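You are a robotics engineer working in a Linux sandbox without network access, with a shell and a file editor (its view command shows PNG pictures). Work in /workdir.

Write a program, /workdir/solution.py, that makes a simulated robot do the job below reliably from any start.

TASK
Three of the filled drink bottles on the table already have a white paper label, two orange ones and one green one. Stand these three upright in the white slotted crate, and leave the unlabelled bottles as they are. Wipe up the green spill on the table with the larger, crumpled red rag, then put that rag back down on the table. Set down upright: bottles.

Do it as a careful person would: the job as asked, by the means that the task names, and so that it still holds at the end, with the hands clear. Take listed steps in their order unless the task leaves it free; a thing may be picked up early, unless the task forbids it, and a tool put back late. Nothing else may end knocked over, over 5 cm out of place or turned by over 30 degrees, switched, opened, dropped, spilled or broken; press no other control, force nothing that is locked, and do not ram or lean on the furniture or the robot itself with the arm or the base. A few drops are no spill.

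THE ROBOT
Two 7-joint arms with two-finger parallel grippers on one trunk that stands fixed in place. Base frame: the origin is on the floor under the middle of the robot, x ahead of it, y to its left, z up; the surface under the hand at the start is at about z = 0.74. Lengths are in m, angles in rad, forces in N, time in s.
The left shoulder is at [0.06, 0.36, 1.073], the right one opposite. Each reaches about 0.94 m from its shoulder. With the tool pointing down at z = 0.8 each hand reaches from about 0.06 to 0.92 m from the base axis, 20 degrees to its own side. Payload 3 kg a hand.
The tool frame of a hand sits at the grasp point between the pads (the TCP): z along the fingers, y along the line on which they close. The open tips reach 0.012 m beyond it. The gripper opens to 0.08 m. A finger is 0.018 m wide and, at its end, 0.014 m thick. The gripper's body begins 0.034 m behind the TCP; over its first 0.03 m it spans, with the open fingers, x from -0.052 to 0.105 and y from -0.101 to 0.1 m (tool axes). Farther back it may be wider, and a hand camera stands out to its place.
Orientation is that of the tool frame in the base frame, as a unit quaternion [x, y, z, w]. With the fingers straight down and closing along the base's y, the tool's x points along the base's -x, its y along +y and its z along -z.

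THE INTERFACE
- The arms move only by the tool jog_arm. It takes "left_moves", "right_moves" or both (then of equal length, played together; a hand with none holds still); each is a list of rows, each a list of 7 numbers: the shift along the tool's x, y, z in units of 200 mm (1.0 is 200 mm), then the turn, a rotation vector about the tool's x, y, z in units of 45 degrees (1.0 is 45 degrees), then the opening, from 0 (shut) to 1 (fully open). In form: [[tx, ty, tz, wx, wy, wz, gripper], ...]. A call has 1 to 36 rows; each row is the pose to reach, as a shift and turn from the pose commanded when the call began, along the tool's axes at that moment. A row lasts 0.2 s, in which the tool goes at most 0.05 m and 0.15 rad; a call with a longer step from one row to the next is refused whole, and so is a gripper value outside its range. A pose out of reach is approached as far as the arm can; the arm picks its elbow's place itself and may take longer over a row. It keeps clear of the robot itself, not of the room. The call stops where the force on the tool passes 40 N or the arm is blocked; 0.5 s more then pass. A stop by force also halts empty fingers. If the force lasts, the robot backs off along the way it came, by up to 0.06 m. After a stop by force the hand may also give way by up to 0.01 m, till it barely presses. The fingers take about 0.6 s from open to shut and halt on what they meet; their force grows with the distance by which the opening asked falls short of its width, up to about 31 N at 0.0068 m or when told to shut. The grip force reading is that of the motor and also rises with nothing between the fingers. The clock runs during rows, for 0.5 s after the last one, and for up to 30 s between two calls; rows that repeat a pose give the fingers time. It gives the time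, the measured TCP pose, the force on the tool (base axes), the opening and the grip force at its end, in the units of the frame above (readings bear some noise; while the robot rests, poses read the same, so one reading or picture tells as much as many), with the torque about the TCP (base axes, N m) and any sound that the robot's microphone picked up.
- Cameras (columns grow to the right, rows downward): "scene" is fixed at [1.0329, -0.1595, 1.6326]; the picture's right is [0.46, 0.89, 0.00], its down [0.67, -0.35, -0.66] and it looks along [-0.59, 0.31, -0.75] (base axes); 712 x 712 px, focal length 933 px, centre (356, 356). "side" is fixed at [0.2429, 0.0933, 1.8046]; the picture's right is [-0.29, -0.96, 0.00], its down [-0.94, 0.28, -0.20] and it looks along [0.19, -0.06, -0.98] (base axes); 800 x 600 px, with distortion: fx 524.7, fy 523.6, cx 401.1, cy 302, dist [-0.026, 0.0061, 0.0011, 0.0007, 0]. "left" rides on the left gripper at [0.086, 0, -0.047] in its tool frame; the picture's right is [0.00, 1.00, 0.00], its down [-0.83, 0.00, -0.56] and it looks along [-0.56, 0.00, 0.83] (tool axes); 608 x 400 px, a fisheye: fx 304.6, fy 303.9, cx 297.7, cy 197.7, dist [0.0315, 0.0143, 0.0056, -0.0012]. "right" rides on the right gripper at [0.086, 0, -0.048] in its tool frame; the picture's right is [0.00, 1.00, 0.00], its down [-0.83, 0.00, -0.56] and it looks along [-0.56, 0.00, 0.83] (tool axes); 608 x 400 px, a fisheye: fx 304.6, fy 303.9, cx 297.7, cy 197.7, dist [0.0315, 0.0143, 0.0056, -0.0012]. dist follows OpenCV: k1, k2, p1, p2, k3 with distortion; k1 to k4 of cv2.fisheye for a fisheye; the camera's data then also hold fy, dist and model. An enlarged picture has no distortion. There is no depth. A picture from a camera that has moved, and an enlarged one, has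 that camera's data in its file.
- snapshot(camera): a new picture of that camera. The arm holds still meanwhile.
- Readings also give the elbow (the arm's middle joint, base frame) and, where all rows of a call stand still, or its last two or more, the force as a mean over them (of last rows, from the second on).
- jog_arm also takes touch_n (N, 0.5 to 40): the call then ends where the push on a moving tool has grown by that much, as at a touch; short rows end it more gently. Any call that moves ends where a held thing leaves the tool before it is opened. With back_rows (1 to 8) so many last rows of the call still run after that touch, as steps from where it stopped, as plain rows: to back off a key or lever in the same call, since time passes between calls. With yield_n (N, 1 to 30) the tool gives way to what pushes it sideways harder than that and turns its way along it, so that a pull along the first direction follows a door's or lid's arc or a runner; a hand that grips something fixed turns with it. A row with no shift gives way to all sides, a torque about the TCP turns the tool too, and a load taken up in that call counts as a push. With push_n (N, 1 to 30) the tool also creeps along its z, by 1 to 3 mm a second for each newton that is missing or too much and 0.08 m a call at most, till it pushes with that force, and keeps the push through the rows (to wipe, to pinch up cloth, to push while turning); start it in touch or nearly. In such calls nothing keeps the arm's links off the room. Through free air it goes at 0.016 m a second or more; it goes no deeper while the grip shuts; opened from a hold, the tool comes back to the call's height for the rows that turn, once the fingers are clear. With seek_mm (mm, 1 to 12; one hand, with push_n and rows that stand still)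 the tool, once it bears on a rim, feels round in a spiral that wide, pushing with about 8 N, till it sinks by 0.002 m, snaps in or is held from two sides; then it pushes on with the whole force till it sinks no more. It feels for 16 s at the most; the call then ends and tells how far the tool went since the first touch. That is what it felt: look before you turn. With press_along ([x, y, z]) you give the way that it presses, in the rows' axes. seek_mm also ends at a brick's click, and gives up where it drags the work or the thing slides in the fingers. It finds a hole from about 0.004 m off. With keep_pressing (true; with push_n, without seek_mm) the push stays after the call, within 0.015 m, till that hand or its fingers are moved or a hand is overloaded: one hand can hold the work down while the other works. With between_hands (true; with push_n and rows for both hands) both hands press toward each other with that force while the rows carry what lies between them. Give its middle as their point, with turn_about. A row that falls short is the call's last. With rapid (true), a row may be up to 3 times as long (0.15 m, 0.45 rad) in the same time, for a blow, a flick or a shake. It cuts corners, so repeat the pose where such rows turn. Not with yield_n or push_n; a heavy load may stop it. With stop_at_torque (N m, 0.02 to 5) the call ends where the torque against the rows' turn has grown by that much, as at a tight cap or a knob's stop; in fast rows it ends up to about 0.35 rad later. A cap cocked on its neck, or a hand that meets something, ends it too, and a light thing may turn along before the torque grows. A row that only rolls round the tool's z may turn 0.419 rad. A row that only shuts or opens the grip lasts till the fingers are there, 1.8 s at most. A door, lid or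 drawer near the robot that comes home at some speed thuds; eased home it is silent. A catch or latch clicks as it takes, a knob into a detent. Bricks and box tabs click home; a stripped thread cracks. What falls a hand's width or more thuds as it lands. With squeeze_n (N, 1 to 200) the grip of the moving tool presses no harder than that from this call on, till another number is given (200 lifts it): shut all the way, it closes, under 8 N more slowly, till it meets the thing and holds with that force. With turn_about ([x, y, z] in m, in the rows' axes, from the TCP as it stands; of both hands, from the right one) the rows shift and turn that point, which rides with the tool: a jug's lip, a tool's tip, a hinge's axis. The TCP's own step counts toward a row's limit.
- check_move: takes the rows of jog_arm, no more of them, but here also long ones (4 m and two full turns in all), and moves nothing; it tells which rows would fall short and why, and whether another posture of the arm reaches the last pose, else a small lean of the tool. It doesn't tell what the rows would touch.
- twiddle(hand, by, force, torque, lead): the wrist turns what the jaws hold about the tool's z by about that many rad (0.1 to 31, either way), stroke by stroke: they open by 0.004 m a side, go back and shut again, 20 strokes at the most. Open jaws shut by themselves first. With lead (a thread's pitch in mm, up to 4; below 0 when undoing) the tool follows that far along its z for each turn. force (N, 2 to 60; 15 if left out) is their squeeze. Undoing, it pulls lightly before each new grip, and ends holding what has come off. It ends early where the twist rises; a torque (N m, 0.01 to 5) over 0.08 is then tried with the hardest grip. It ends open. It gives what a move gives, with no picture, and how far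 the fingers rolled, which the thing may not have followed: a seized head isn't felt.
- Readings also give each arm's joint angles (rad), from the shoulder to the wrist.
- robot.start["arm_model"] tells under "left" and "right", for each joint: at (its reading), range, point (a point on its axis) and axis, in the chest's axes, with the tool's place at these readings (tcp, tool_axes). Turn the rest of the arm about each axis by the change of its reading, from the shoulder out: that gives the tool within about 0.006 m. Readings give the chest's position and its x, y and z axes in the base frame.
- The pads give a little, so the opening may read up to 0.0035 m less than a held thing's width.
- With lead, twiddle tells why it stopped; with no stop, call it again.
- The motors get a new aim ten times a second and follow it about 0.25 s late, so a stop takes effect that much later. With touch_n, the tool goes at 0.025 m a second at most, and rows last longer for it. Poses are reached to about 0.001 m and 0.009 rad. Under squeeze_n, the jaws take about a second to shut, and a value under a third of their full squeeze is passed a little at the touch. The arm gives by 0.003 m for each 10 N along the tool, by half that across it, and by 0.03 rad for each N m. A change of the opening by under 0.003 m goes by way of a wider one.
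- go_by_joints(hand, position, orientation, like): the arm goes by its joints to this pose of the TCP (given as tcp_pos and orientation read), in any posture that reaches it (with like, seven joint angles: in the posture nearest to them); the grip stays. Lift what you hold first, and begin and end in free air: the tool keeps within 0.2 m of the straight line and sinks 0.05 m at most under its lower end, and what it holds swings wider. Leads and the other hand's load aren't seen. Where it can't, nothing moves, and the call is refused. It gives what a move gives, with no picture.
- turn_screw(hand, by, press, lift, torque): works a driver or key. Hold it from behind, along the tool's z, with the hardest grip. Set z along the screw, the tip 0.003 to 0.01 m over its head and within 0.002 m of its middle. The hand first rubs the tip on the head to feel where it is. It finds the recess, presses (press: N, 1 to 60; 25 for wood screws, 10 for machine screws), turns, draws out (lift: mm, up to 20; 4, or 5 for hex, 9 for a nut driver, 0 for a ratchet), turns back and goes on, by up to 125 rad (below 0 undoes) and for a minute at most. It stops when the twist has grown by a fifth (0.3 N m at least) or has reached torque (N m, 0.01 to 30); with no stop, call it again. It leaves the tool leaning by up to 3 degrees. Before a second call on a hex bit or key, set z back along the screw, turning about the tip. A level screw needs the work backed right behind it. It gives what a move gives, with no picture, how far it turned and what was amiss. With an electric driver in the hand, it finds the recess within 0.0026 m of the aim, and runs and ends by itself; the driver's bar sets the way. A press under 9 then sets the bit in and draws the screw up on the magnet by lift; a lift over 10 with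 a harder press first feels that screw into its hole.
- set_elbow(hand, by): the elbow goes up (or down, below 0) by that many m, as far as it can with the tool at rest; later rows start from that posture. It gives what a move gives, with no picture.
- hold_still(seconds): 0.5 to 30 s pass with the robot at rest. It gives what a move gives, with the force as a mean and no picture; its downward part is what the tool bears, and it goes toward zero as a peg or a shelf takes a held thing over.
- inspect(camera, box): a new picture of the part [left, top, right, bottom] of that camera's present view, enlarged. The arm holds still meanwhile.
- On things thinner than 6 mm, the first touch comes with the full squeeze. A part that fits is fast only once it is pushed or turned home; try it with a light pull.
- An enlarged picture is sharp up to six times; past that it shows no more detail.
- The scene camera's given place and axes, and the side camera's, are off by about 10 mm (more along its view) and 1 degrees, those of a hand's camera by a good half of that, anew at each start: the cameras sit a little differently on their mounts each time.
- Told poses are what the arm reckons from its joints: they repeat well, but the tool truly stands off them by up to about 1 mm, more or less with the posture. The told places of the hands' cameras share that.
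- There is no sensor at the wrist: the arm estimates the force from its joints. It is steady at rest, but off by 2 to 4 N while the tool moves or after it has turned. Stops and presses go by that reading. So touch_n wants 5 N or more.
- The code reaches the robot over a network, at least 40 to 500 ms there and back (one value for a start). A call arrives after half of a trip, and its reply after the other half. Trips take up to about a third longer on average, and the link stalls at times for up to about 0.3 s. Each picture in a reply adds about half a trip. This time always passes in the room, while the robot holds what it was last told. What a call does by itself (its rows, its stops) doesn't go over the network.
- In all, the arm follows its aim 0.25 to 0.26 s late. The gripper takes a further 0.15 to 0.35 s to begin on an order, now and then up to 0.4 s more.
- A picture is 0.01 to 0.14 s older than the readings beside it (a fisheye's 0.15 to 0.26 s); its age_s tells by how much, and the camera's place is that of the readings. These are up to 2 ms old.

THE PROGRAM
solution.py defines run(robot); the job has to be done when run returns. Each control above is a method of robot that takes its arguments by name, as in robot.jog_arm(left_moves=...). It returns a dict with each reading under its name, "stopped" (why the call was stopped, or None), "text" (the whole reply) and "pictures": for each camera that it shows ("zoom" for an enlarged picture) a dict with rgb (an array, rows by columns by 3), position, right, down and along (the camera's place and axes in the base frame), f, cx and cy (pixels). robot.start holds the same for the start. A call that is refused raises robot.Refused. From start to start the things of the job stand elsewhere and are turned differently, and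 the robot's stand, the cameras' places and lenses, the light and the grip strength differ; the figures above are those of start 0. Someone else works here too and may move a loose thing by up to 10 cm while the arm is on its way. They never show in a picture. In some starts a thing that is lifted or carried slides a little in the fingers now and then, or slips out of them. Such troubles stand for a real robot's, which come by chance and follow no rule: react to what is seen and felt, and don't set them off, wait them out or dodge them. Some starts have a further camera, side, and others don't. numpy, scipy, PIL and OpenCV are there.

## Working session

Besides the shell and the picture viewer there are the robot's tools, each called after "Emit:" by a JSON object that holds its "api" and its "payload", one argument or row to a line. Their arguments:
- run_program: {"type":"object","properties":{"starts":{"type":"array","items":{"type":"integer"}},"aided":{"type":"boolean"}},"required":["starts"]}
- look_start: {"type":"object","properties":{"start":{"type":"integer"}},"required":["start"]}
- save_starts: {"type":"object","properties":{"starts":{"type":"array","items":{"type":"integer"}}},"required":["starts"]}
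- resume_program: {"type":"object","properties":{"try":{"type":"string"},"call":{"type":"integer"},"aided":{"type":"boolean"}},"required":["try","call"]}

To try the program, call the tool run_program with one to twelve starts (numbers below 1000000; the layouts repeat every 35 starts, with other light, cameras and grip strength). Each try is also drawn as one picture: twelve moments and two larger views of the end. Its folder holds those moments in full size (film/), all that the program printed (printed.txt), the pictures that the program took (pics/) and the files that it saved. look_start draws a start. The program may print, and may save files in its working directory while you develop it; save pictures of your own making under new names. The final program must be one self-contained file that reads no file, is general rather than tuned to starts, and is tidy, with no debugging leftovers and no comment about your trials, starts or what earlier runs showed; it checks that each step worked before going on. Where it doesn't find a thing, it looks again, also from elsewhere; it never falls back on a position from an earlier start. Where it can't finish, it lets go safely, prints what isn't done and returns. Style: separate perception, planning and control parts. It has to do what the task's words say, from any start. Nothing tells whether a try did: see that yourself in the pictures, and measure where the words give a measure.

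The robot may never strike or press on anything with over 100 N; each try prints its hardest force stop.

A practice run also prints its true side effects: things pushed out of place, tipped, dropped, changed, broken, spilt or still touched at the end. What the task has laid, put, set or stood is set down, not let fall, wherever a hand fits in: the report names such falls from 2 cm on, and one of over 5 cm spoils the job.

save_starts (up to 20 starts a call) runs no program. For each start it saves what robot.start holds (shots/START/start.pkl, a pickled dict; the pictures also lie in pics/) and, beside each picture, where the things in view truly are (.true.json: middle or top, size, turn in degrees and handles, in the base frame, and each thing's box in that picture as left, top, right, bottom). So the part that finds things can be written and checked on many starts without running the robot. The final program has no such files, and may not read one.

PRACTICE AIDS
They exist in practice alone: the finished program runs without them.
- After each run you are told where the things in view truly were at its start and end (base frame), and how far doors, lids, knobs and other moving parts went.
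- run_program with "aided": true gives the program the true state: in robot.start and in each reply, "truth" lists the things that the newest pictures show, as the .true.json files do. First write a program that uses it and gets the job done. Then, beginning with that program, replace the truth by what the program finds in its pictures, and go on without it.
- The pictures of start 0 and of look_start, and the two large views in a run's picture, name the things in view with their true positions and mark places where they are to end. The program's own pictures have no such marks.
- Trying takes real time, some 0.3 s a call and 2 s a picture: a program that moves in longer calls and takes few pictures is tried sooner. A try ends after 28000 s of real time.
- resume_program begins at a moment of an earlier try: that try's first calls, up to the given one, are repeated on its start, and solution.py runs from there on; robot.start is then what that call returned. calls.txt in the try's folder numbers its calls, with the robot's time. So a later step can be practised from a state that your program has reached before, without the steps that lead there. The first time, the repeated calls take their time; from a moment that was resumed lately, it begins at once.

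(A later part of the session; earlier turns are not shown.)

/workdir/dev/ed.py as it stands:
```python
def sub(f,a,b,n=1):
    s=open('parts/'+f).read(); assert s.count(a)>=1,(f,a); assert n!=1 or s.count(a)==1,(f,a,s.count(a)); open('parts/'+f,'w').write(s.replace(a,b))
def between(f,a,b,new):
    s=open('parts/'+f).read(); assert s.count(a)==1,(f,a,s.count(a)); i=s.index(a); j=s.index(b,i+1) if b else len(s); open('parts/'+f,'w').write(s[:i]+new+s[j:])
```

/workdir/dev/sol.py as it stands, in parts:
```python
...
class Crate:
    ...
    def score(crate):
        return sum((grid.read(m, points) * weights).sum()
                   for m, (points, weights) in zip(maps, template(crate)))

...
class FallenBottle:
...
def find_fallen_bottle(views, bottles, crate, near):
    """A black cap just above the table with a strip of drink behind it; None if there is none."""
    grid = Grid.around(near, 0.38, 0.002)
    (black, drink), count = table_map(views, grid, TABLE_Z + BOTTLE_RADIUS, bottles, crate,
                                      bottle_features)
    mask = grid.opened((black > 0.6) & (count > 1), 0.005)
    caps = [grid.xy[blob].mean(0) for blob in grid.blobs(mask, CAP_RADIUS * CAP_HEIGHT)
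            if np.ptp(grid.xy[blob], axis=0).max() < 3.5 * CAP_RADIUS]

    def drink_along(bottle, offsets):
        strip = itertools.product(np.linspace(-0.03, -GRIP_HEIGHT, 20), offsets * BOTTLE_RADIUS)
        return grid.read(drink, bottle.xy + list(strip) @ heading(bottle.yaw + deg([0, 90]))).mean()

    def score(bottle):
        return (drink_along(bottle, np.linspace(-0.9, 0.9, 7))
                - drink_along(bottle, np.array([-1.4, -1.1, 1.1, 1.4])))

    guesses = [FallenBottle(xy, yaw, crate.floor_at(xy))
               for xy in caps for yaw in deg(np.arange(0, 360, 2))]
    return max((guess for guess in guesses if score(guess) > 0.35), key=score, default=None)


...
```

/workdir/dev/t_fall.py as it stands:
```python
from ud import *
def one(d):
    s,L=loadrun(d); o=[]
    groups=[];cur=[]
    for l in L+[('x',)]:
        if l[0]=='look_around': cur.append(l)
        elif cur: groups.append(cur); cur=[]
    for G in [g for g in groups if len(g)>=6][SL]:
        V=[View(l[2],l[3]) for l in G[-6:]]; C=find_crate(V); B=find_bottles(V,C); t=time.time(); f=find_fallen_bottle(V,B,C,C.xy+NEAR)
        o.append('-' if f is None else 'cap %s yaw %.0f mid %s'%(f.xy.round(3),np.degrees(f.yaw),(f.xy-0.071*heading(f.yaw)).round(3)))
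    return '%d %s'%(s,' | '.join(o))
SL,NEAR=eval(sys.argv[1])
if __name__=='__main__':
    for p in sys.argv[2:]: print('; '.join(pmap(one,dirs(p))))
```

```bash
cd /workdir; python - <<'E'
import sys; sys.path.insert(0,'dev')
from ed import *
sub('d_more.py',"np.array([-1.4, -1.1, 1.1, 1.4])","np.array([-1.6, -1.25, 1.25, 1.6])")
sub('d_more.py',"score(guess) > 0.35","score(guess) > 0.27")
E
sh dev/build.sh; python dev/t_fall.py "(slice(0,8),np.array([-0.2,-0.1]))" 018 | tr ';' '\n' | cut -c1-420; python dev/t_fall.py "(slice(0,3),np.array([-0.1,-0.15]))" 011
cp dev/sol.py solution.py; cp dev/sol.py dev/sol_v5.py; python -c "import solution"; rm -rf __pycache__; grep -nE "open\(|pickle|truth|print\(" solution.py; awk 'length>100' solution.py | wc -l
```

```text
176 - | cap [0.793 0.156] yaw 24 mid [0.728 0.128] | cap [ 0.341 -0.003] yaw 228 mid [0.388 0.049] | cap [0.293 0.37 ] yaw 122 mid [0.331 0.31 ]
 184 - | cap [ 0.514 -0.006] yaw 28 mid [ 0.452 -0.04 ] | cap [0.521 0.229] yaw 358 mid [0.451 0.232] | -
 207 - | cap [0.772 0.183] yaw 26 mid [0.708 0.152] | cap [0.368 0.084] yaw 92 mid [0.37  0.013] | cap [0.435 0.317] yaw 44 mid [0.384 0.268] | cap [0.435 0.317] yaw 44 mid [0.384 0.268] | cap [0.436 0.317] yaw 44 mid [0.385 0.267] | cap [0.435 0.318] yaw 44 mid [0.384 0.268] | cap [0.436 0.317] yaw 44 mid [0.385 0.268]
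1004 - | - | -; 14008 - | - | -; 210009 - | - | -; 350031 - | - | -; 35027 - | - | -; 3520 - | - | -; 490010 - | - | -; 700032 - | - | -; 70028 - | - | -; 7025 - | - | -; 840023 - | - | -; 999984 - | - | -
1292:                print(f"Setback: {trouble}.")
1357:            print(f"While letting go: {trouble}.")
1541:        print(f"Not done: {'; '.join(job.open_steps)}." if job.open_steps else "The job is done.")
0
```

Emit:
{"api": "run_program", "payload": {
  "starts": [315,1436,2697,4308,9104,18030,34971,70847,164893,286694,432085,945046]
}}

```text
start 315: the program ran to its end; ended at 204 s after 103 calls; force stops 0; side effects: none; picture: runs/019_start315/film.png
truly, at the start (base frame, m): labelled bottle middle [0.291, 0.057, 0.817], turned 49.0 degrees; white crate top [0.766, 0.221, 0.745], turned -90.0 degrees; labelled bottle middle [0.386, 0.227, 0.817], turned 102.0 degrees; labelled bottle middle [0.689, -0.014, 0.817], turned 177.0 degrees; large rag middle [0.528, -0.01, 0.751], its own corners [[0.488, 0.087, 0.74], [0.545, -0.105, 0.74], [0.597, -0.085, 0.74], [0.542, 0.089, 0.74]], 43% lying open; white work table top [0.637, -0.084, 0.74], turned -90.0 degrees; bottle cap middle [0.386, 0.227, 0.888], turned 102.0 degrees; bottle cap middle [0.689, -0.014, 0.888], turned 177.0 degrees; paper label middle [0.576, -0.175, 0.75], its own corners [[0.555, -0.192, 0.756], [0.56, -0.153, 0.756], [0.598, -0.157, 0.746], [0.593, -0.197, 0.745]], 100% lying open; paper label middle [0.59, -0.152, 0.751], its own corners [[0.566, -0.141, 0.761], [0.602, -0.126, 0.752], [0.616, -0.163, 0.746], [0.578, -0.177, 0.749]], 100% lying open; paper label middle [0.592, -0.142, 0.751], its own corners [[0.607, -0.165, 0.745], [0.615, -0.126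, 0.748], [0.578, -0.12, 0.762], [0.568, -0.157, 0.753]], 100% lying open; paper label middle [0.587, -0.206, 0.748], its own corners [[0.566, -0.188, 0.753], [0.57, -0.228, 0.753], [0.609, -0.224, 0.746], [0.604, -0.184, 0.743]], 100% lying open; paper label middle [0.595, -0.219, 0.748], its own corners [[0.571, -0.204, 0.751], [0.581, -0.243, 0.753], [0.619, -0.233, 0.746], [0.609, -0.194, 0.745]], 100% lying open; paper label middle [0.604, -0.193, 0.745], its own corners [[0.616, -0.219, 0.744], [0.579, -0.205, 0.75], [0.593, -0.168, 0.746], [0.63, -0.182, 0.743]], 100% lying open; paper label middle [0.603, -0.232, 0.749], its own corners [[0.615, -0.207, 0.746], [0.578, -0.219, 0.752], [0.592, -0.256, 0.757], [0.628, -0.245, 0.746]], 100% lying open; paper label middle [0.617, -0.169, 0.746], its own corners [[0.595, -0.187, 0.746], [0.635, -0.191, 0.744], [0.639, -0.151, 0.745], [0.599, -0.148, 0.749]], 100% lying open
truly, at the end (base frame, m): labelled bottle middle [0.624, 0.146, 0.822], turned 51.0 degrees; white crate top [0.766, 0.221, 0.745], turned -90.0 degrees; labelled bottle middle [0.625, 0.263, 0.822], turned 99.0 degrees; labelled bottle middle [0.719, 0.145, 0.822], turned 175.0 degrees; large rag middle [0.451, -0.011, 0.753], its own corners [[0.426, 0.024, 0.74], [0.381, -0.085, 0.742], [0.471, -0.051, 0.741], [0.478, 0.019, 0.743]], 33% lying open; white work table top [0.637, -0.084, 0.74], turned -90.0 degrees; bottle cap middle [0.719, 0.145, 0.893], turned 175.0 degrees; bottle cap middle [0.624, 0.146, 0.893], turned 51.0 degrees; bottle cap middle [0.625, 0.263, 0.893], turned 99.0 degrees; bottle cap middle [0.81, -0.219, 0.888], turned 159.0 degrees; bottle cap middle [0.787, -0.266, 0.888], turned 98.0 degrees; bottle cap middle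 [0.827, -0.169, 0.888], turned -17.0 degrees; bottle cap middle [0.823, -0.118, 0.888], turned -51.0 degrees; bottle cap middle [0.799, -0.316, 0.888], turned -54.0 degrees; bottle cap middle [0.866, -0.235, 0.888], turned -129.0 degrees; bottle cap middle [0.878, -0.174, 0.888], turned -129.0 degrees
The job is done.

start 1436: the program ran to its end; ended at 194 s after 102 calls; force stops 0; side effects: none; picture: runs/019_start1436/film.png
truly, at the start (base frame, m): labelled bottle middle [0.45, 0.128, 0.817], turned 147.0 degrees; white crate top [0.766, 0.172, 0.745], turned -90.0 degrees; labelled bottle middle [0.389, 0.229, 0.817], turned -4.0 degrees; labelled bottle middle [0.671, -0.07, 0.817], turned 122.0 degrees; large rag middle [0.528, -0.06, 0.751], its own corners [[0.488, 0.037, 0.74], [0.545, -0.155, 0.74], [0.597, -0.135, 0.74], [0.542, 0.039, 0.74]], 43% lying open; white work table top [0.638, -0.133, 0.74], turned -90.0 degrees; paper label middle [0.587, -0.256, 0.748], its own corners [[0.566, -0.238, 0.753], [0.57, -0.278, 0.753], [0.609, -0.273, 0.746], [0.604, -0.234, 0.743]], 100% lying open; paper label middle [0.595, -0.268, 0.748], its own corners [[0.571, -0.254, 0.751], [0.581, -0.292, 0.753], [0.619, -0.283, 0.746], [0.609, -0.244, 0.745]], 100% lying open; paper label middle [0.576, -0.225, 0.75], its own corners [[0.555, -0.242, 0.756], [0.56, -0.202, 0.756], [0.598, -0.207, 0.746], [0.593, -0.247, 0.745]], 100% lying open; paper label middle [0.603, -0.282, 0.749], its own corners [[0.615, -0.257, 0.746], [0.578, -0.269, 0.752], [0.592, -0.306, 0.757], [0.628, -0.294, 0.746]], 100% lying open; bottle cap middle [0.389, 0.229, 0.888], turned -4.0 degrees; paper label middle [0.606, -0.287, 0.748], its own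 corners [[0.633, -0.293, 0.744], [0.612, -0.26, 0.743], [0.579, -0.281, 0.751], [0.601, -0.315, 0.753]], 100% lying open; glue cap middle [0.511, -0.321, 0.753], turned -56.0 degrees; paper label middle [0.604, -0.243, 0.745], its own corners [[0.616, -0.269, 0.744], [0.579, -0.255, 0.75], [0.593, -0.217, 0.746], [0.63, -0.232, 0.743]], 100% lying open; paper label middle [0.59, -0.201, 0.751], its own corners [[0.566, -0.191, 0.761], [0.602, -0.176, 0.752], [0.616, -0.212, 0.746], [0.578, -0.227, 0.749]], 100% lying open; bottle cap middle [0.45, 0.128, 0.888], turned 148.0 degrees
truly, at the end (base frame, m): labelled bottle middle [0.623, 0.212, 0.822], turned 148.0 degrees; white crate top [0.766, 0.171, 0.745], turned -90.0 degrees; labelled bottle middle [0.716, 0.135, 0.822], turned -1.0 degrees; labelled bottle middle [0.623, 0.097, 0.822], turned 121.0 degrees; large rag middle [0.442, -0.037, 0.755], its own corners [[0.41, -0.006, 0.77], [0.415, -0.162, 0.741], [0.487, -0.06, 0.74], [0.478, 0.019, 0.743]], 45% lying open; white work table top [0.638, -0.133, 0.74], turned -90.0 degrees; bottle cap middle [0.716, 0.135, 0.893], turned -1.0 degrees; bottle cap middle [0.623, 0.212, 0.893], turned 148.0 degrees; bottle cap middle [0.623, 0.097, 0.893], turned 121.0 degrees; bottle cap middle [0.823, -0.168, 0.888], turned -51.0 degrees; bottle cap middle [0.827, -0.219, 0.888], turned -17.0 degrees; bottle cap middle [0.81, -0.269, 0.888], turned 159.0 degrees; bottle cap middle [0.829, -0.105, 0.888], turned 80.0 degrees; bottle cap middle [0.787, -0.316, 0.888], turned 98.0 degrees; bottle cap middle [0.819, -0.05, 0.888], turned 25.0 degrees; bottle cap middle [0.877, -0.172, 0.888], turned 35.0 degrees
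The job is done.

start 2697: the program ran to its end; ended at 215 s after 108 calls; force stops 0; side effects: none; picture: runs/019_start2697/film.png
truly, at the start (base frame, m): labelled bottle middle [0.382, -0.007, 0.817], turned -128.0 degrees; white crate top [0.766, 0.221, 0.745], turned -90.0 degrees; labelled bottle middle [0.428, 0.242, 0.817], turned -148.0 degrees; labelled bottle middle [0.647, 0.014, 0.817], turned 93.0 degrees; large rag middle [0.528, -0.01, 0.751], its own corners [[0.488, 0.087, 0.74], [0.545, -0.105, 0.74], [0.597, -0.085, 0.74], [0.542, 0.089, 0.74]], 43% lying open; white work table top [0.637, -0.084, 0.74], turned -90.0 degrees; bottle cap middle [0.428, 0.242, 0.888], turned -148.0 degrees; bottle cap middle [0.81, -0.219, 0.888], turned 159.0 degrees; bottle cap middle [0.787, -0.266, 0.888], turned 98.0 degrees; bottle cap middle [0.647, 0.014, 0.888], turned 93.0 degrees; bottle cap middle [0.827, -0.169, 0.888], turned -17.0 degrees; bottle cap middle [0.823, -0.118, 0.888], turned -51.0 degrees; bottle cap middle [0.829, -0.055, 0.888], turned 80.0 degrees; bottle cap middle [0.799, -0.316, 0.888], turned -54.0 degrees; bottle cap middle [0.866, -0.235, 0.888], turned -129.0 degrees; bottle cap middle [0.878, -0.174, 0.888], turned -129.0 degrees
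truly, at the end (base frame, m): labelled bottle middle [0.718, 0.263, 0.822], turned -132.0 degrees; white crate top [0.766, 0.221, 0.745], turned -90.0 degrees; labelled bottle middle [0.624, 0.303, 0.822], turned -151.0 degrees; labelled bottle middle [0.669, 0.146, 0.822], turned 90.0 degrees; large rag middle [0.485, -0.02, 0.754], its own corners [[0.428, -0.018, 0.74], [0.475, -0.118, 0.74], [0.577, -0.052, 0.74], [0.517, 0.024, 0.742]], 32% lying open; white work table top [0.637, -0.084, 0.74], turned -90.0 degrees; bottle cap middle [0.669, 0.146, 0.893], turned 90.0 degrees; bottle cap middle [0.718, 0.263, 0.893], turned -132.0 degrees; bottle cap middle [0.81, -0.219, 0.888], turned 159.0 degrees; bottle cap middle [0.787, -0.266, 0.888], turned 98.0 degrees; bottle cap middle [0.827, -0.169, 0.888], turned -17.0 degrees; bottle cap middle [0.624, 0.303, 0.893], turned -151.0 degrees; bottle cap middle [0.823, -0.118, 0.888], turned -51.0 degrees; bottle cap middle [0.799, -0.316, 0.888], turned -54.0 degrees; bottle cap middle [0.866, -0.235, 0.888], turned -129.0 degrees; bottle cap middle [0.878, -0.174, 0.888], turned -129.0 degrees
The job is done.

start 4308: the program ran to its end; ended at 181 s after 103 calls; force stops 0; side effects: none; picture: runs/019_start4308/film.png
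truly, at the start (base frame, m): labelled bottle middle [0.415, 0.029, 0.817], turned -13.0 degrees; white crate top [0.766, 0.221, 0.745], turned -90.0 degrees; labelled bottle middle [0.246, 0.068, 0.817], turned -142.0 degrees; labelled bottle middle [0.681, -0.005, 0.817], turned -27.0 degrees; large rag middle [0.528, -0.01, 0.751], its own corners [[0.488, 0.087, 0.74], [0.545, -0.105, 0.74], [0.597, -0.085, 0.74], [0.542, 0.089, 0.74]], 43% lying open; white work table top [0.637, -0.084, 0.74], turned -90.0 degrees; bottle cap middle [0.415, 0.029, 0.888], turned -13.0 degrees; bottle cap middle [0.681, -0.005, 0.888], turned -27.0 degrees; bottle cap middle [0.787, -0.266, 0.888], turned 98.0 degrees; paper label middle [0.576, -0.175, 0.75], its own corners [[0.555, -0.192, 0.756], [0.56, -0.153, 0.756], [0.598, -0.157, 0.746], [0.593, -0.197, 0.745]], 100% lying open; paper label middle [0.59, -0.152, 0.751], its own corners [[0.566, -0.141, 0.761], [0.602, -0.126, 0.752], [0.616, -0.163, 0.746], [0.578, -0.177, 0.749]], 100% lying open; paper label middle [0.592, -0.142, 0.751], its own corners [[0.607, -0.165, 0.745], [0.615, -0.126, 0.748], [0.578, -0.12, 0.762], [0.568, -0.157, 0.753]], 100% lying open; paper label middle [0.587, -0.206, 0.748], its own corners [[0.566, -0.188, 0.753], [0.57, -0.228, 0.753], [0.609, -0.224, 0.746], [0.604, -0.184, 0.743]], 100% lying open; bottle cap middle [0.81, -0.219, 0.888], turned 159.0 degrees; paper label middle [0.595, -0.219, 0.748], its own corners [[0.571, -0.204, 0.751], [0.581, -0.243, 0.753], [0.619, -0.233, 0.746], [0.609, -0.194, 0.745]], 100% lying open; paper label middle [0.603, -0.232, 0.749], its own corners [[0.615, -0.207, 0.746], [0.578, -0.219, 0.752], [0.592, -0.256, 0.757], [0.628, -0.245, 0.746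]], 100% lying open
truly, at the end (base frame, m): labelled bottle middle [0.626, 0.266, 0.822], turned -10.0 degrees; white crate top [0.766, 0.221, 0.745], turned -90.0 degrees; labelled bottle middle [0.768, 0.263, 0.822], turned -137.0 degrees; labelled bottle middle [0.674, 0.147, 0.822], turned -30.0 degrees; large rag middle [0.463, 0.0, 0.753], its own corners [[0.451, 0.066, 0.74], [0.394, -0.081, 0.742], [0.522, -0.047, 0.744], [0.5, 0.0, 0.742]], 42% lying open; white work table top [0.637, -0.084, 0.74], turned -90.0 degrees; bottle cap middle [0.674, 0.147, 0.893], turned -30.0 degrees; bottle cap middle [0.768, 0.263, 0.893], turned -137.0 degrees; bottle cap middle [0.626, 0.266, 0.893], turned -10.0 degrees; bottle cap middle [0.81, -0.219, 0.888], turned 159.0 degrees; bottle cap middle [0.787, -0.266, 0.888], turned 98.0 degrees; bottle cap middle [0.827, -0.169, 0.888], turned -17.0 degrees; bottle cap middle [0.823, -0.118, 0.888], turned -51.0 degrees; bottle cap middle [0.799, -0.316, 0.888], turned -54.0 degrees; bottle cap middle [0.866, -0.235, 0.888], turned -129.0 degrees; bottle cap middle [0.878, -0.174, 0.888], turned -129.0 degrees
The job is done.

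start 9104: the program ran to its end; ended at 206 s after 105 calls; force stops 0; side effects: none; picture: runs/019_start9104/film.png
truly, at the start (base frame, m): labelled bottle middle [0.36, 0.054, 0.817], turned 116.0 degrees; white crate top [0.766, 0.172, 0.745], turned -90.0 degrees; labelled bottle middle [0.452, 0.146, 0.817], turned -52.0 degrees; labelled bottle middle [0.672, -0.042, 0.817], turned 149.0 degrees; large rag middle [0.528, -0.06, 0.751], its own corners [[0.488, 0.037, 0.74], [0.545, -0.155, 0.74], [0.597, -0.135, 0.74], [0.542, 0.039, 0.74]], 43% lying open; white work table top [0.638, -0.133, 0.74], turned -90.0 degrees; bottle cap middle [0.452, 0.146, 0.888], turned -52.0 degrees; bottle cap middle [0.36, 0.054, 0.888], turned 116.0 degrees; slotted crate middle [0.766, 0.172, 0.812], turned -90.0 degrees; bottle cap middle [0.787, -0.316, 0.888], turned 98.0 degrees; bottle cap middle [0.672, -0.042, 0.888], turned 149.0 degrees; glue cap middle [0.511, -0.321, 0.753], turned -56.0 degrees; paper label middle [0.576, -0.225, 0.75], its own corners [[0.555, -0.242, 0.756], [0.56, -0.202, 0.756], [0.598, -0.207, 0.746], [0.593, -0.247, 0.745]], 100% lying open; paper label middle [0.587, -0.256, 0.748], its own corners [[0.566, -0.238, 0.753], [0.57, -0.278, 0.753], [0.609, -0.273, 0.746], [0.604, -0.234, 0.743]], 100% lying open; paper label middle [0.595, -0.268, 0.748], its own corners [[0.571, -0.254, 0.751], [0.581, -0.292, 0.753], [0.619, -0.283, 0.746], [0.609, -0.244, 0.745]], 100% lying open; paper label middle [0.603, -0.282, 0.749], its own corners [[0.615, -0.257, 0.746], [0.578, -0.269, 0.752], [0.592, -0.306, 0.757], [0.628, -0.294, 0.746]], 100% lying open
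truly, at the end (base frame, m): labelled bottle middle [0.762, 0.21, 0.822], turned 120.0 degrees; white crate top [0.766, 0.171, 0.745], turned -90.0 degrees; labelled bottle middle [0.621, 0.21, 0.822], turned -53.0 degrees; labelled bottle middle [0.667, 0.096, 0.822], turned 144.0 degrees; large rag middle [0.444, -0.042, 0.754], its own corners [[0.432, 0.009, 0.74], [0.419, -0.133, 0.74], [0.474, -0.109, 0.742], [0.463, -0.025, 0.74]], 29% lying open; white work table top [0.638, -0.133, 0.74], turned -90.0 degrees; bottle cap middle [0.762, 0.21, 0.893], turned 120.0 degrees; bottle cap middle [0.621, 0.21, 0.893], turned -53.0 degrees; bottle cap middle [0.667, 0.096, 0.893], turned 144.0 degrees; bottle cap middle [0.823, -0.168, 0.888], turned -51.0 degrees; bottle cap middle [0.827, -0.219, 0.888], turned -17.0 degrees; bottle cap middle [0.81, -0.269, 0.888], turned 159.0 degrees; bottle cap middle [0.829, -0.105, 0.888], turned 80.0 degrees; bottle cap middle [0.787, -0.316, 0.888], turned 98.0 degrees; bottle cap middle [0.819, -0.05, 0.888], turned 25.0 degrees; bottle cap middle [0.877, -0.172, 0.888], turned 35.0 degrees
The job is done.

start 18030: the program ran to its end; ended at 211 s after 106 calls; force stops 0; side effects: none; picture: runs/019_start18030/film.png
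truly, at the start (base frame, m): labelled bottle middle [0.507, -0.049, 0.817], turned -37.0 degrees; white crate top [0.916, 0.122, 0.745], turned -90.0 degrees; labelled bottle middle [0.389, 0.253, 0.817], turned -87.0 degrees; labelled bottle middle [0.821, -0.095, 0.817], turned -89.0 degrees; large rag middle [0.678, -0.11, 0.751], its own corners [[0.638, -0.013, 0.74], [0.695, -0.205, 0.74], [0.747, -0.185, 0.74], [0.692, -0.011, 0.74]], 43% lying open; white work table top [0.788, -0.183, 0.74], turned -90.0 degrees; bottle cap middle [0.507, -0.049, 0.888], turned -36.0 degrees; bottle cap middle [0.389, 0.253, 0.888], turned -87.0 degrees; glue cap middle [0.661, -0.371, 0.753], turned -56.0 degrees; paper label middle [0.726, -0.275, 0.75], its own corners [[0.705, -0.292, 0.756], [0.71, -0.252, 0.756], [0.748, -0.257, 0.746], [0.743, -0.297, 0.745]], 100% lying open; paper label middle [0.737, -0.306, 0.748], its own corners [[0.716, -0.288, 0.753], [0.72, -0.328, 0.753], [0.759, -0.323, 0.746], [0.754, -0.284, 0.743]], 100% lying open; paper label middle [0.745, -0.318, 0.748], its own corners [[0.721, -0.304, 0.751], [0.731, -0.342, 0.753], [0.769, -0.333, 0.746], [0.759, -0.294, 0.745]], 100% lying open; paper label middle [0.74, -0.251, 0.751], its own corners [[0.716, -0.241, 0.761], [0.752, -0.226, 0.752], [0.766, -0.262, 0.746], [0.728, -0.277, 0.749]], 100% lying open; paper label middle [0.753, -0.332, 0.749], its own corners [[0.765, -0.307, 0.746], [0.728, -0.319, 0.752], [0.742, -0.356, 0.757], [0.778, -0.344, 0.746]], 100% lying open; bottle cap middle [0.821, -0.095, 0.888], turned -89.0 degrees; paper label middle [0.742, -0.241, 0.751], its own corners [[0.757, -0.265, 0.745], [0.765, -0.226, 0.748], [0.728, -0.219, 0.762], [0.718, -0.257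, 0.753]], 100% lying open
truly, at the end (base frame, m): labelled bottle middle [0.773, 0.202, 0.822], turned -36.0 degrees; white crate top [0.916, 0.122, 0.745], turned -90.0 degrees; labelled bottle middle [0.774, 0.124, 0.822], turned 138.0 degrees; labelled bottle middle [0.774, 0.05, 0.822], turned -124.0 degrees; large rag middle [0.601, -0.116, 0.756], its own corners [[0.558, -0.077, 0.743], [0.575, -0.16, 0.743], [0.646, -0.15, 0.741], [0.641, -0.08, 0.74]], 32% lying open; white work table top [0.788, -0.183, 0.74], turned -90.0 degrees; bottle cap middle [0.773, 0.202, 0.893], turned -36.0 degrees; bottle cap middle [0.774, 0.124, 0.893], turned 138.0 degrees; bottle cap middle [0.774, 0.05, 0.893], turned -124.0 degrees; bottle cap middle [0.973, -0.218, 0.888], turned -51.0 degrees; bottle cap middle [0.979, -0.155, 0.888], turned 80.0 degrees; bottle cap middle [0.969, -0.1, 0.888], turned 25.0 degrees; bottle cap middle [0.977, -0.269, 0.888], turned -17.0 degrees; bottle cap middle [0.96, -0.319, 0.888], turned 159.0 degrees; bottle cap middle [0.937, -0.366, 0.888], turned 98.0 degrees
The job is done.

start 34971: the program ran to its end; ended at 173 s after 103 calls; force stops 0; side effects: none; picture: runs/019_start34971/film.png
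truly, at the start (base frame, m): labelled bottle middle [0.314, 0.196, 0.817], turned 130.0 degrees; white crate top [0.816, 0.221, 0.745], turned -90.0 degrees; labelled bottle middle [0.459, 0.059, 0.817], turned 146.0 degrees; labelled bottle middle [0.764, -0.012, 0.817], turned -173.0 degrees; large rag middle [0.578, -0.01, 0.751], its own corners [[0.538, 0.087, 0.74], [0.595, -0.105, 0.74], [0.647, -0.085, 0.74], [0.592, 0.089, 0.74]], 43% lying open; white work table top [0.687, -0.084, 0.74], turned -90.0 degrees; bottle cap middle [0.459, 0.059, 0.888], turned 146.0 degrees; glue cap middle [0.561, -0.271, 0.753], turned -57.0 degrees; paper label middle [0.626, -0.175, 0.75], its own corners [[0.605, -0.192, 0.756], [0.61, -0.153, 0.756], [0.648, -0.157, 0.746], [0.643, -0.197, 0.745]], 100% lying open; paper label middle [0.637, -0.206, 0.748], its own corners [[0.616, -0.188, 0.753], [0.62, -0.228, 0.753], [0.659, -0.224, 0.746], [0.654, -0.184, 0.743]], 100% lying open; paper label middle [0.645, -0.219, 0.748], its own corners [[0.621, -0.204, 0.751], [0.631, -0.243, 0.753], [0.669, -0.233, 0.746], [0.659, -0.194, 0.745]], 100% lying open; paper label middle [0.64, -0.152, 0.751], its own corners [[0.616, -0.141, 0.761], [0.652, -0.126, 0.752], [0.666, -0.163, 0.746], [0.628, -0.177, 0.749]], 100% lying open; paper label middle [0.653, -0.232, 0.749], its own corners [[0.665, -0.207, 0.746], [0.628, -0.219, 0.752], [0.642, -0.256, 0.757], [0.678, -0.245, 0.746]], 100% lying open; paper label middle [0.642, -0.142, 0.751], its own corners [[0.657, -0.165, 0.745], [0.665, -0.126, 0.748], [0.628, -0.12, 0.762], [0.618, -0.157, 0.753]], 100% lying open; paper label middle [0.656, -0.237, 0.748], its own corners [[0.683, -0.244, 0.744], [0.662, -0.21, 0.743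], [0.629, -0.231, 0.751], [0.651, -0.265, 0.753]], 100% lying open; paper label middle [0.654, -0.193, 0.745], its own corners [[0.666, -0.219, 0.744], [0.629, -0.205, 0.75], [0.643, -0.168, 0.746], [0.68, -0.182, 0.743]], 100% lying open
truly, at the end (base frame, m): labelled bottle middle [0.671, 0.303, 0.822], turned 143.0 degrees; white crate top [0.816, 0.221, 0.745], turned -90.0 degrees; labelled bottle middle [0.671, 0.188, 0.822], turned 152.0 degrees; labelled bottle middle [0.767, 0.148, 0.822], turned -177.0 degrees; large rag middle [0.494, 0.0, 0.754], its own corners [[0.489, -0.005, 0.74], [0.479, -0.105, 0.74], [0.571, -0.062, 0.74], [0.552, 0.044, 0.743]], 30% lying open; white work table top [0.687, -0.084, 0.74], turned -90.0 degrees; bottle cap middle [0.671, 0.188, 0.893], turned 152.0 degrees; bottle cap middle [0.767, 0.148, 0.893], turned -177.0 degrees; bottle cap middle [0.671, 0.303, 0.893], turned 143.0 degrees; bottle cap middle [0.837, -0.266, 0.888], turned 98.0 degrees; bottle cap middle [0.86, -0.219, 0.888], turned 159.0 degrees; bottle cap middle [0.877, -0.169, 0.888], turned -17.0 degrees; bottle cap middle [0.873, -0.118, 0.888], turned -51.0 degrees; bottle cap middle [0.849, -0.316, 0.888], turned -54.0 degrees; bottle cap middle [0.879, -0.055, 0.888], turned 80.0 degrees; bottle cap middle [0.916, -0.235, 0.888], turned -129.0 degrees
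The job is done.

start 70847: the program ran to its end; ended at 193 s after 102 calls; force stops 0; side effects: none; picture: runs/019_start70847/film.png
truly, at the start (base frame, m): labelled bottle middle [0.357, 0.093, 0.817], turned -162.0 degrees; white crate top [0.766, 0.171, 0.745], turned -90.0 degrees; labelled bottle middle [0.417, -0.051, 0.817], turned -77.0 degrees; labelled bottle middle [0.74, -0.114, 0.817], turned -94.0 degrees; large rag middle [0.528, -0.06, 0.751], its own corners [[0.488, 0.037, 0.74], [0.545, -0.155, 0.74], [0.597, -0.135, 0.74], [0.542, 0.039, 0.74]], 43% lying open; white work table top [0.637, -0.134, 0.74], turned -90.0 degrees; bottle cap middle [0.417, -0.051, 0.888], turned -77.0 degrees; bottle cap middle [0.357, 0.093, 0.888], turned -162.0 degrees; slotted crate middle [0.766, 0.171, 0.812], turned -90.0 degrees; glue cap middle [0.511, -0.321, 0.753], turned -57.0 degrees; paper label middle [0.576, -0.225, 0.75], its own corners [[0.555, -0.242, 0.756], [0.56, -0.203, 0.756], [0.598, -0.207, 0.746], [0.593, -0.247, 0.745]], 100% lying open; bottle cap middle [0.74, -0.114, 0.888], turned -94.0 degrees; paper label middle [0.587, -0.256, 0.748], its own corners [[0.566, -0.238, 0.753], [0.57, -0.278, 0.753], [0.609, -0.274, 0.746], [0.604, -0.234, 0.743]], 100% lying open; paper label middle [0.59, -0.202, 0.751], its own corners [[0.566, -0.191, 0.761], [0.602, -0.176, 0.752], [0.616, -0.213, 0.746], [0.578, -0.227, 0.749]], 100% lying open; paper label middle [0.592, -0.192, 0.751], its own corners [[0.607, -0.215, 0.745], [0.615, -0.176, 0.748], [0.578, -0.17, 0.762], [0.568, -0.207, 0.753]], 100% lying open; paper label middle [0.595, -0.269, 0.748], its own corners [[0.571, -0.254, 0.751], [0.581, -0.293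, 0.753], [0.619, -0.283, 0.746], [0.609, -0.244, 0.745]], 100% lying open
truly, at the end (base frame, m): labelled bottle middle [0.717, 0.172, 0.822], turned -166.0 degrees; white crate top [0.766, 0.171, 0.745], turned -90.0 degrees; labelled bottle middle [0.623, 0.21, 0.822], turned -72.0 degrees; labelled bottle middle [0.624, 0.095, 0.822], turned -90.0 degrees; large rag middle [0.428, -0.065, 0.754], its own corners [[0.406, -0.033, 0.741], [0.409, -0.169, 0.74], [0.484, -0.122, 0.743], [0.44, -0.012, 0.742]], 35% lying open; white work table top [0.637, -0.134, 0.74], turned -90.0 degrees; bottle cap middle [0.717, 0.172, 0.893], turned -166.0 degrees; bottle cap middle [0.623, 0.21, 0.893], turned -72.0 degrees; bottle cap middle [0.624, 0.095, 0.893], turned -90.0 degrees; bottle cap middle [0.823, -0.168, 0.888], turned -51.0 degrees; bottle cap middle [0.827, -0.219, 0.888], turned -17.0 degrees; bottle cap middle [0.81, -0.269, 0.888], turned 159.0 degrees; bottle cap middle [0.829, -0.105, 0.888], turned 80.0 degrees; bottle cap middle [0.787, -0.316, 0.888], turned 98.0 degrees; bottle cap middle [0.819, -0.051, 0.888], turned 25.0 degrees; bottle cap middle [0.877, -0.173, 0.888], turned 35.0 degrees
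The job is done.

start 164893: the program ran to its end; ended at 186 s after 106 calls; force stops 0; side effects: none; picture: runs/019_start164893/film.png
truly, at the start (base frame, m): labelled bottle middle [0.36, -0.031, 0.817], turned -168.0 degrees; white crate top [0.766, 0.171, 0.745], turned -90.0 degrees; labelled bottle middle [0.382, 0.255, 0.817], turned 160.0 degrees; labelled bottle middle [0.698, -0.067, 0.817], turned 4.0 degrees; large rag middle [0.528, -0.06, 0.751], its own corners [[0.488, 0.037, 0.74], [0.545, -0.155, 0.74], [0.597, -0.135, 0.74], [0.542, 0.039, 0.74]], 43% lying open; white work table top [0.637, -0.134, 0.74], turned -90.0 degrees; bottle cap middle [0.382, 0.255, 0.888], turned 160.0 degrees; bottle cap middle [0.787, -0.316, 0.888], turned 98.0 degrees; bottle cap middle [0.81, -0.269, 0.888], turned 159.0 degrees; bottle cap middle [0.698, -0.067, 0.888], turned 4.0 degrees; bottle cap middle [0.799, -0.366, 0.888], turned -54.0 degrees; bottle cap middle [0.827, -0.219, 0.888], turned -17.0 degrees; paper label middle [0.603, -0.282, 0.749], its own corners [[0.615, -0.257, 0.746], [0.578, -0.269, 0.752], [0.592, -0.306, 0.757], [0.628, -0.295, 0.746]], 100% lying open; glue tip middle [0.654, -0.255, 0.756], slid to 0.0 (shut -0.005, open 0.01); paper label middle [0.595, -0.269, 0.748], its own corners [[0.571, -0.254, 0.751], [0.581, -0.293, 0.753], [0.619, -0.283, 0.746], [0.609, -0.244, 0.745]], 100% lying open; paper label middle [0.587, -0.256, 0.748], its own corners [[0.566, -0.238, 0.753], [0.57, -0.278, 0.753], [0.609, -0.274, 0.746], [0.604, -0.234, 0.743]], 100% lying open
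truly, at the end (base frame, m): labelled bottle middle [0.759, 0.251, 0.822], turned -169.0 degrees; white crate top [0.766, 0.171, 0.745], turned -90.0 degrees; labelled bottle middle [0.618, 0.212, 0.822], turned 164.0 degrees; labelled bottle middle [0.615, 0.096, 0.822], turned 4.0 degrees; large rag middle [0.441, -0.045, 0.754], its own corners [[0.433, 0.012, 0.74], [0.427, -0.135, 0.74], [0.47, -0.106, 0.74], [0.439, -0.04, 0.747]], 29% lying open; white work table top [0.637, -0.134, 0.74], turned -90.0 degrees; bottle cap middle [0.618, 0.212, 0.893], turned 164.0 degrees; bottle cap middle [0.759, 0.251, 0.893], turned -169.0 degrees; bottle cap middle [0.615, 0.096, 0.893], turned 4.0 degrees; bottle cap middle [0.823, -0.168, 0.888], turned -51.0 degrees; bottle cap middle [0.827, -0.219, 0.888], turned -17.0 degrees; bottle cap middle [0.81, -0.269, 0.888], turned 159.0 degrees; bottle cap middle [0.829, -0.105, 0.888], turned 80.0 degrees; bottle cap middle [0.787, -0.316, 0.888], turned 98.0 degrees; bottle cap middle [0.819, -0.051, 0.888], turned 25.0 degrees; bottle cap middle [0.877, -0.173, 0.888], turned 35.0 degrees
truly, parts that move: glue tip slides from -5 (shut) to 10 (open) mm: 0 at the start, 0 to 0 on the way, 0 at the end
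The job is done.

start 286694: the program ran to its end; ended at 215 s after 117 calls; force stops 0; side effects: none; picture: runs/019_start286694/film.png
truly, at the start (base frame, m): labelled bottle middle [0.363, -0.091, 0.817], turned -52.0 degrees; white crate top [0.866, 0.171, 0.745], turned -90.0 degrees; labelled bottle middle [0.35, 0.23, 0.817], turned -81.0 degrees; labelled bottle middle [0.776, -0.063, 0.817], turned 107.0 degrees; large rag middle [0.628, -0.06, 0.751], its own corners [[0.588, 0.037, 0.74], [0.645, -0.155, 0.74], [0.697, -0.135, 0.74], [0.642, 0.039, 0.74]], 43% lying open; white work table top [0.737, -0.134, 0.74], turned -90.0 degrees; bottle cap middle [0.35, 0.23, 0.888], turned -81.0 degrees; bottle cap middle [0.776, -0.063, 0.888], turned 107.0 degrees; slotted crate middle [0.866, 0.171, 0.812], turned -90.0 degrees; glue cap middle [0.611, -0.321, 0.753], turned -57.0 degrees; paper label middle [0.676, -0.225, 0.75], its own corners [[0.655, -0.242, 0.756], [0.66, -0.203, 0.756], [0.698, -0.207, 0.746], [0.693, -0.247, 0.745]], 100% lying open; paper label middle [0.69, -0.202, 0.751], its own corners [[0.666, -0.191, 0.761], [0.702, -0.176, 0.752], [0.716, -0.213, 0.746], [0.678, -0.227, 0.749]], 100% lying open; paper label middle [0.687, -0.256, 0.748], its own corners [[0.666, -0.238, 0.753], [0.67, -0.278, 0.753], [0.709, -0.274, 0.746], [0.704, -0.234, 0.743]], 100% lying open; paper label middle [0.692, -0.192, 0.751], its own corners [[0.707, -0.215, 0.745], [0.715, -0.176, 0.748], [0.678, -0.17, 0.762], [0.668, -0.207, 0.753]], 100% lying open; paper label middle [0.695, -0.269, 0.748], its own corners [[0.671, -0.254, 0.751], [0.681, -0.293, 0.753], [0.719, -0.283, 0.746], [0.709, -0.244, 0.745]], 100%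 lying open; bottle cap middle [0.363, -0.091, 0.888], turned -52.0 degrees
truly, at the end (base frame, m): labelled bottle middle [0.725, 0.209, 0.822], turned -53.0 degrees; white crate top [0.866, 0.171, 0.745], turned -90.0 degrees; labelled bottle middle [0.819, 0.129, 0.822], turned 107.0 degrees; labelled bottle middle [0.726, 0.092, 0.822], turned 149.0 degrees; large rag middle [0.565, -0.079, 0.755], its own corners [[0.546, -0.072, 0.74], [0.526, -0.176, 0.74], [0.595, -0.124, 0.74], [0.622, -0.059, 0.744]], 26% lying open; white work table top [0.737, -0.134, 0.74], turned -90.0 degrees; bottle cap middle [0.725, 0.209, 0.893], turned -53.0 degrees; bottle cap middle [0.726, 0.092, 0.893], turned 149.0 degrees; bottle cap middle [0.819, 0.129, 0.893], turned 107.0 degrees; bottle cap middle [0.923, -0.168, 0.888], turned -51.0 degrees; bottle cap middle [0.91, -0.269, 0.888], turned 159.0 degrees; bottle cap middle [0.927, -0.219, 0.888], turned -17.0 degrees; bottle cap middle [0.887, -0.316, 0.888], turned 98.0 degrees; bottle cap middle [0.929, -0.105, 0.888], turned 80.0 degrees; bottle cap middle [0.919, -0.051, 0.888], turned 25.0 degrees; bottle cap middle [0.899, -0.366, 0.888], turned -54.0 degrees
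The job is done.

start 432085: the program ran to its end; ended at 206 s after 108 calls; force stops 0; side effects: none; picture: runs/019_start432085/film.png
truly, at the start (base frame, m): labelled bottle middle [0.576, 0.234, 0.817], turned 89.0 degrees; white crate top [0.866, 0.171, 0.745], turned -90.0 degrees; labelled bottle middle [0.499, 0.207, 0.817], turned 73.0 degrees; labelled bottle middle [0.789, -0.058, 0.817], turned -34.0 degrees; large rag middle [0.628, -0.06, 0.751], its own corners [[0.588, 0.037, 0.74], [0.645, -0.155, 0.74], [0.697, -0.135, 0.74], [0.642, 0.039, 0.74]], 43% lying open; white work table top [0.737, -0.134, 0.74], turned -90.0 degrees; bottle cap middle [0.576, 0.234, 0.888], turned 89.0 degrees; bottle cap middle [0.499, 0.207, 0.888], turned 73.0 degrees; glue cap middle [0.611, -0.321, 0.753], turned -57.0 degrees; paper label middle [0.676, -0.225, 0.75], its own corners [[0.655, -0.242, 0.756], [0.66, -0.203, 0.756], [0.698, -0.207, 0.746], [0.693, -0.247, 0.745]], 100% lying open; paper label middle [0.687, -0.256, 0.748], its own corners [[0.666, -0.238, 0.753], [0.67, -0.278, 0.753], [0.709, -0.274, 0.746], [0.704, -0.234, 0.743]], 100% lying open; paper label middle [0.695, -0.269, 0.748], its own corners [[0.671, -0.254, 0.751], [0.681, -0.293, 0.753], [0.719, -0.283, 0.746], [0.709, -0.244, 0.745]], 100% lying open; paper label middle [0.69, -0.202, 0.751], its own corners [[0.666, -0.191, 0.761], [0.702, -0.176, 0.752], [0.716, -0.213, 0.746], [0.678, -0.227, 0.749]], 100% lying open; paper label middle [0.703, -0.282, 0.749], its own corners [[0.715, -0.257, 0.746], [0.678, -0.269, 0.752], [0.692, -0.306, 0.757], [0.728, -0.295, 0.746]], 100% lying open; paper label middle [0.692, -0.192, 0.751], its own corners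 [[0.707, -0.215, 0.745], [0.715, -0.176, 0.748], [0.678, -0.17, 0.762], [0.668, -0.207, 0.753]], 100% lying open; paper label middle [0.706, -0.288, 0.748], its own corners [[0.733, -0.294, 0.744], [0.712, -0.26, 0.743], [0.679, -0.281, 0.751], [0.701, -0.315, 0.753]], 100% lying open
truly, at the end (base frame, m): labelled bottle middle [0.724, 0.21, 0.822], turned 90.0 degrees; white crate top [0.866, 0.171, 0.745], turned -90.0 degrees; labelled bottle middle [0.819, 0.132, 0.822], turned -89.0 degrees; labelled bottle middle [0.723, 0.095, 0.822], turned -7.0 degrees; large rag middle [0.598, -0.064, 0.755], its own corners [[0.529, -0.072, 0.74], [0.575, -0.171, 0.74], [0.63, -0.094, 0.74], [0.614, -0.019, 0.743]], 33% lying open; white work table top [0.737, -0.134, 0.74], turned -90.0 degrees; bottle cap middle [0.724, 0.21, 0.893], turned 90.0 degrees; bottle cap middle [0.723, 0.095, 0.893], turned -7.0 degrees; bottle cap middle [0.819, 0.132, 0.893], turned -89.0 degrees; bottle cap middle [0.923, -0.168, 0.888], turned -51.0 degrees; bottle cap middle [0.91, -0.269, 0.888], turned 159.0 degrees; bottle cap middle [0.927, -0.219, 0.888], turned -17.0 degrees; bottle cap middle [0.887, -0.316, 0.888], turned 98.0 degrees; bottle cap middle [0.929, -0.105, 0.888], turned 80.0 degrees; bottle cap middle [0.919, -0.051, 0.888], turned 25.0 degrees; bottle cap middle [0.899, -0.366, 0.888], turned -54.0 degrees
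The job is done.

start 945046: the program ran to its end; ended at 203 s after 103 calls; force stops 0; side effects: none; picture: runs/019_start945046/film.png
truly, at the start (base frame, m): labelled bottle middle [0.489, 0.193, 0.817], turned 14.0 degrees; white crate top [0.766, 0.171, 0.745], turned -90.0 degrees; labelled bottle middle [0.379, -0.045, 0.817], turned -115.0 degrees; labelled bottle middle [0.744, -0.041, 0.817], turned -89.0 degrees; large rag middle [0.528, -0.06, 0.751], its own corners [[0.488, 0.037, 0.74], [0.545, -0.155, 0.74], [0.597, -0.135, 0.74], [0.542, 0.039, 0.74]], 43% lying open; white work table top [0.637, -0.134, 0.74], turned -90.0 degrees; bottle cap middle [0.489, 0.193, 0.888], turned 14.0 degrees; bottle cap middle [0.787, -0.316, 0.888], turned 98.0 degrees; bottle cap middle [0.81, -0.269, 0.888], turned 159.0 degrees; bottle cap middle [0.799, -0.366, 0.888], turned -54.0 degrees; bottle cap middle [0.827, -0.219, 0.888], turned -17.0 degrees; slotted crate middle [0.766, 0.171, 0.812], turned -90.0 degrees; bottle cap middle [0.823, -0.168, 0.888], turned -51.0 degrees; glue tip middle [0.654, -0.255, 0.756], slid to 0.0 (shut -0.005, open 0.01); glue stick middle [0.657, -0.247, 0.756], turned -18.0 degrees; paper label middle [0.603, -0.282, 0.749], its own corners [[0.615, -0.257, 0.746], [0.578, -0.269, 0.752], [0.592, -0.306, 0.757], [0.628, -0.295, 0.746]], 100% lying open
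truly, at the end (base frame, m): labelled bottle middle [0.623, 0.213, 0.822], turned 21.0 degrees; white crate top [0.766, 0.171, 0.745], turned -90.0 degrees; labelled bottle middle [0.766, 0.098, 0.822], turned -128.0 degrees; labelled bottle middle [0.622, 0.097, 0.822], turned -91.0 degrees; large rag middle [0.442, -0.071, 0.755], its own corners [[0.413, -0.021, 0.745], [0.429, -0.131, 0.74], [0.483, -0.12, 0.74], [0.445, -0.063, 0.754]], 26% lying open; white work table top [0.637, -0.134, 0.74], turned -90.0 degrees; bottle cap middle [0.623, 0.213, 0.893], turned 21.0 degrees; bottle cap middle [0.766, 0.098, 0.893], turned -128.0 degrees; bottle cap middle [0.622, 0.097, 0.893], turned -91.0 degrees; bottle cap middle [0.823, -0.168, 0.888], turned -51.0 degrees; bottle cap middle [0.827, -0.219, 0.888], turned -17.0 degrees; bottle cap middle [0.81, -0.269, 0.888], turned 159.0 degrees; bottle cap middle [0.829, -0.105, 0.888], turned 80.0 degrees; bottle cap middle [0.787, -0.316, 0.888], turned 98.0 degrees; bottle cap middle [0.819, -0.051, 0.888], turned 25.0 degrees; bottle cap middle [0.877, -0.173, 0.888], turned 35.0 degrees
truly, parts that move: glue tip slides from -5 (shut) to 10 (open) mm: 0 at the start, 0 to 0 on the way, 0 at the end
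The job is done.
```

```bash
cd /workdir; ls runs/019_start315 runs/019_start315/pics runs/019_start315/film | head -110 | tr '\n' ' '; cat $(ls runs/019_start315/pics/*left.json | head -2 | tail -1); python - <<'E'
import cv2,glob
for f in sorted(glob.glob('/workdir/runs/019_start315/film/*.png'))[-3:]: print(f,cv2.imread(f).shape)
E
```

```text
runs/019_start315: calls.txt film film.png pics printed.txt solution.py  runs/019_start315/film: 00_0s.png 01_15s.png 02_38s.png 03_49s.png 04_64s.png 05_82s.png 06_98s.png 07_118s.png 08_134s.png 09_151s.png 10_183s.png 11_204s.png  runs/019_start315/pics: 000_left.json 000_left.png 000_right.json 000_right.png 000_scene.json 000_scene.png 000_side.json 000_side.png 002_left.json 002_left.png 003_right.json 003_right.png 005_left.json 005_left.png 006_right.json 006_right.png 009_left.json 009_left.png 010_right.json 010_right.png 015_left.json 015_left.png 019_left.json 019_left.png 025_left.json 025_left.png 032_left.json 032_left.png 036_left.json 036_left.png 042_left.json 042_left.png 049_left.json 049_left.png 053_left.json 053_left.png 059_left.json 059_left.png 066_left.json 066_left.png 070_left.json 070_left.png 071_right.json 071_right.png 073_left.json 073_left.png 074_right.json 074_right.png 077_left.json 077_left.png 078_right.json 078_right.png 083_right.json 083_right.png 090_right.json 090_right.png 093_right.json 093_right.png 103_right.json 103_right.png 108_left.json 108_left.png 112_right.json 112_right.png 121_left.json 121_left.png 122_right.json 122_right.png 124_left.json 124_left.png 125_right.json 125_right.png 127_left.json 127_left.png 128_right.json 128_right.png {"position": [0.3175, 0.2196, 1.2965], "right": [-0.0014, 1.0, -0.0041], "down": [0.9768, 0.0023, 0.214], "along": [0.214, -0.0036, -0.9768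], "f": 304.6, "cx": 297.7, "cy": 197.7, "fy": 303.9, "dist": [0.0315, 0.0143, 0.0056, -0.0012], "model": "fisheye", "age_s": 0.167}/workdir/runs/019_start315/film/09_151s.png (400, 640, 3)
/workdir/runs/019_start315/film/10_183s.png (400, 640, 3)
/workdir/runs/019_start315/film/11_204s.png (400, 640, 3)
```

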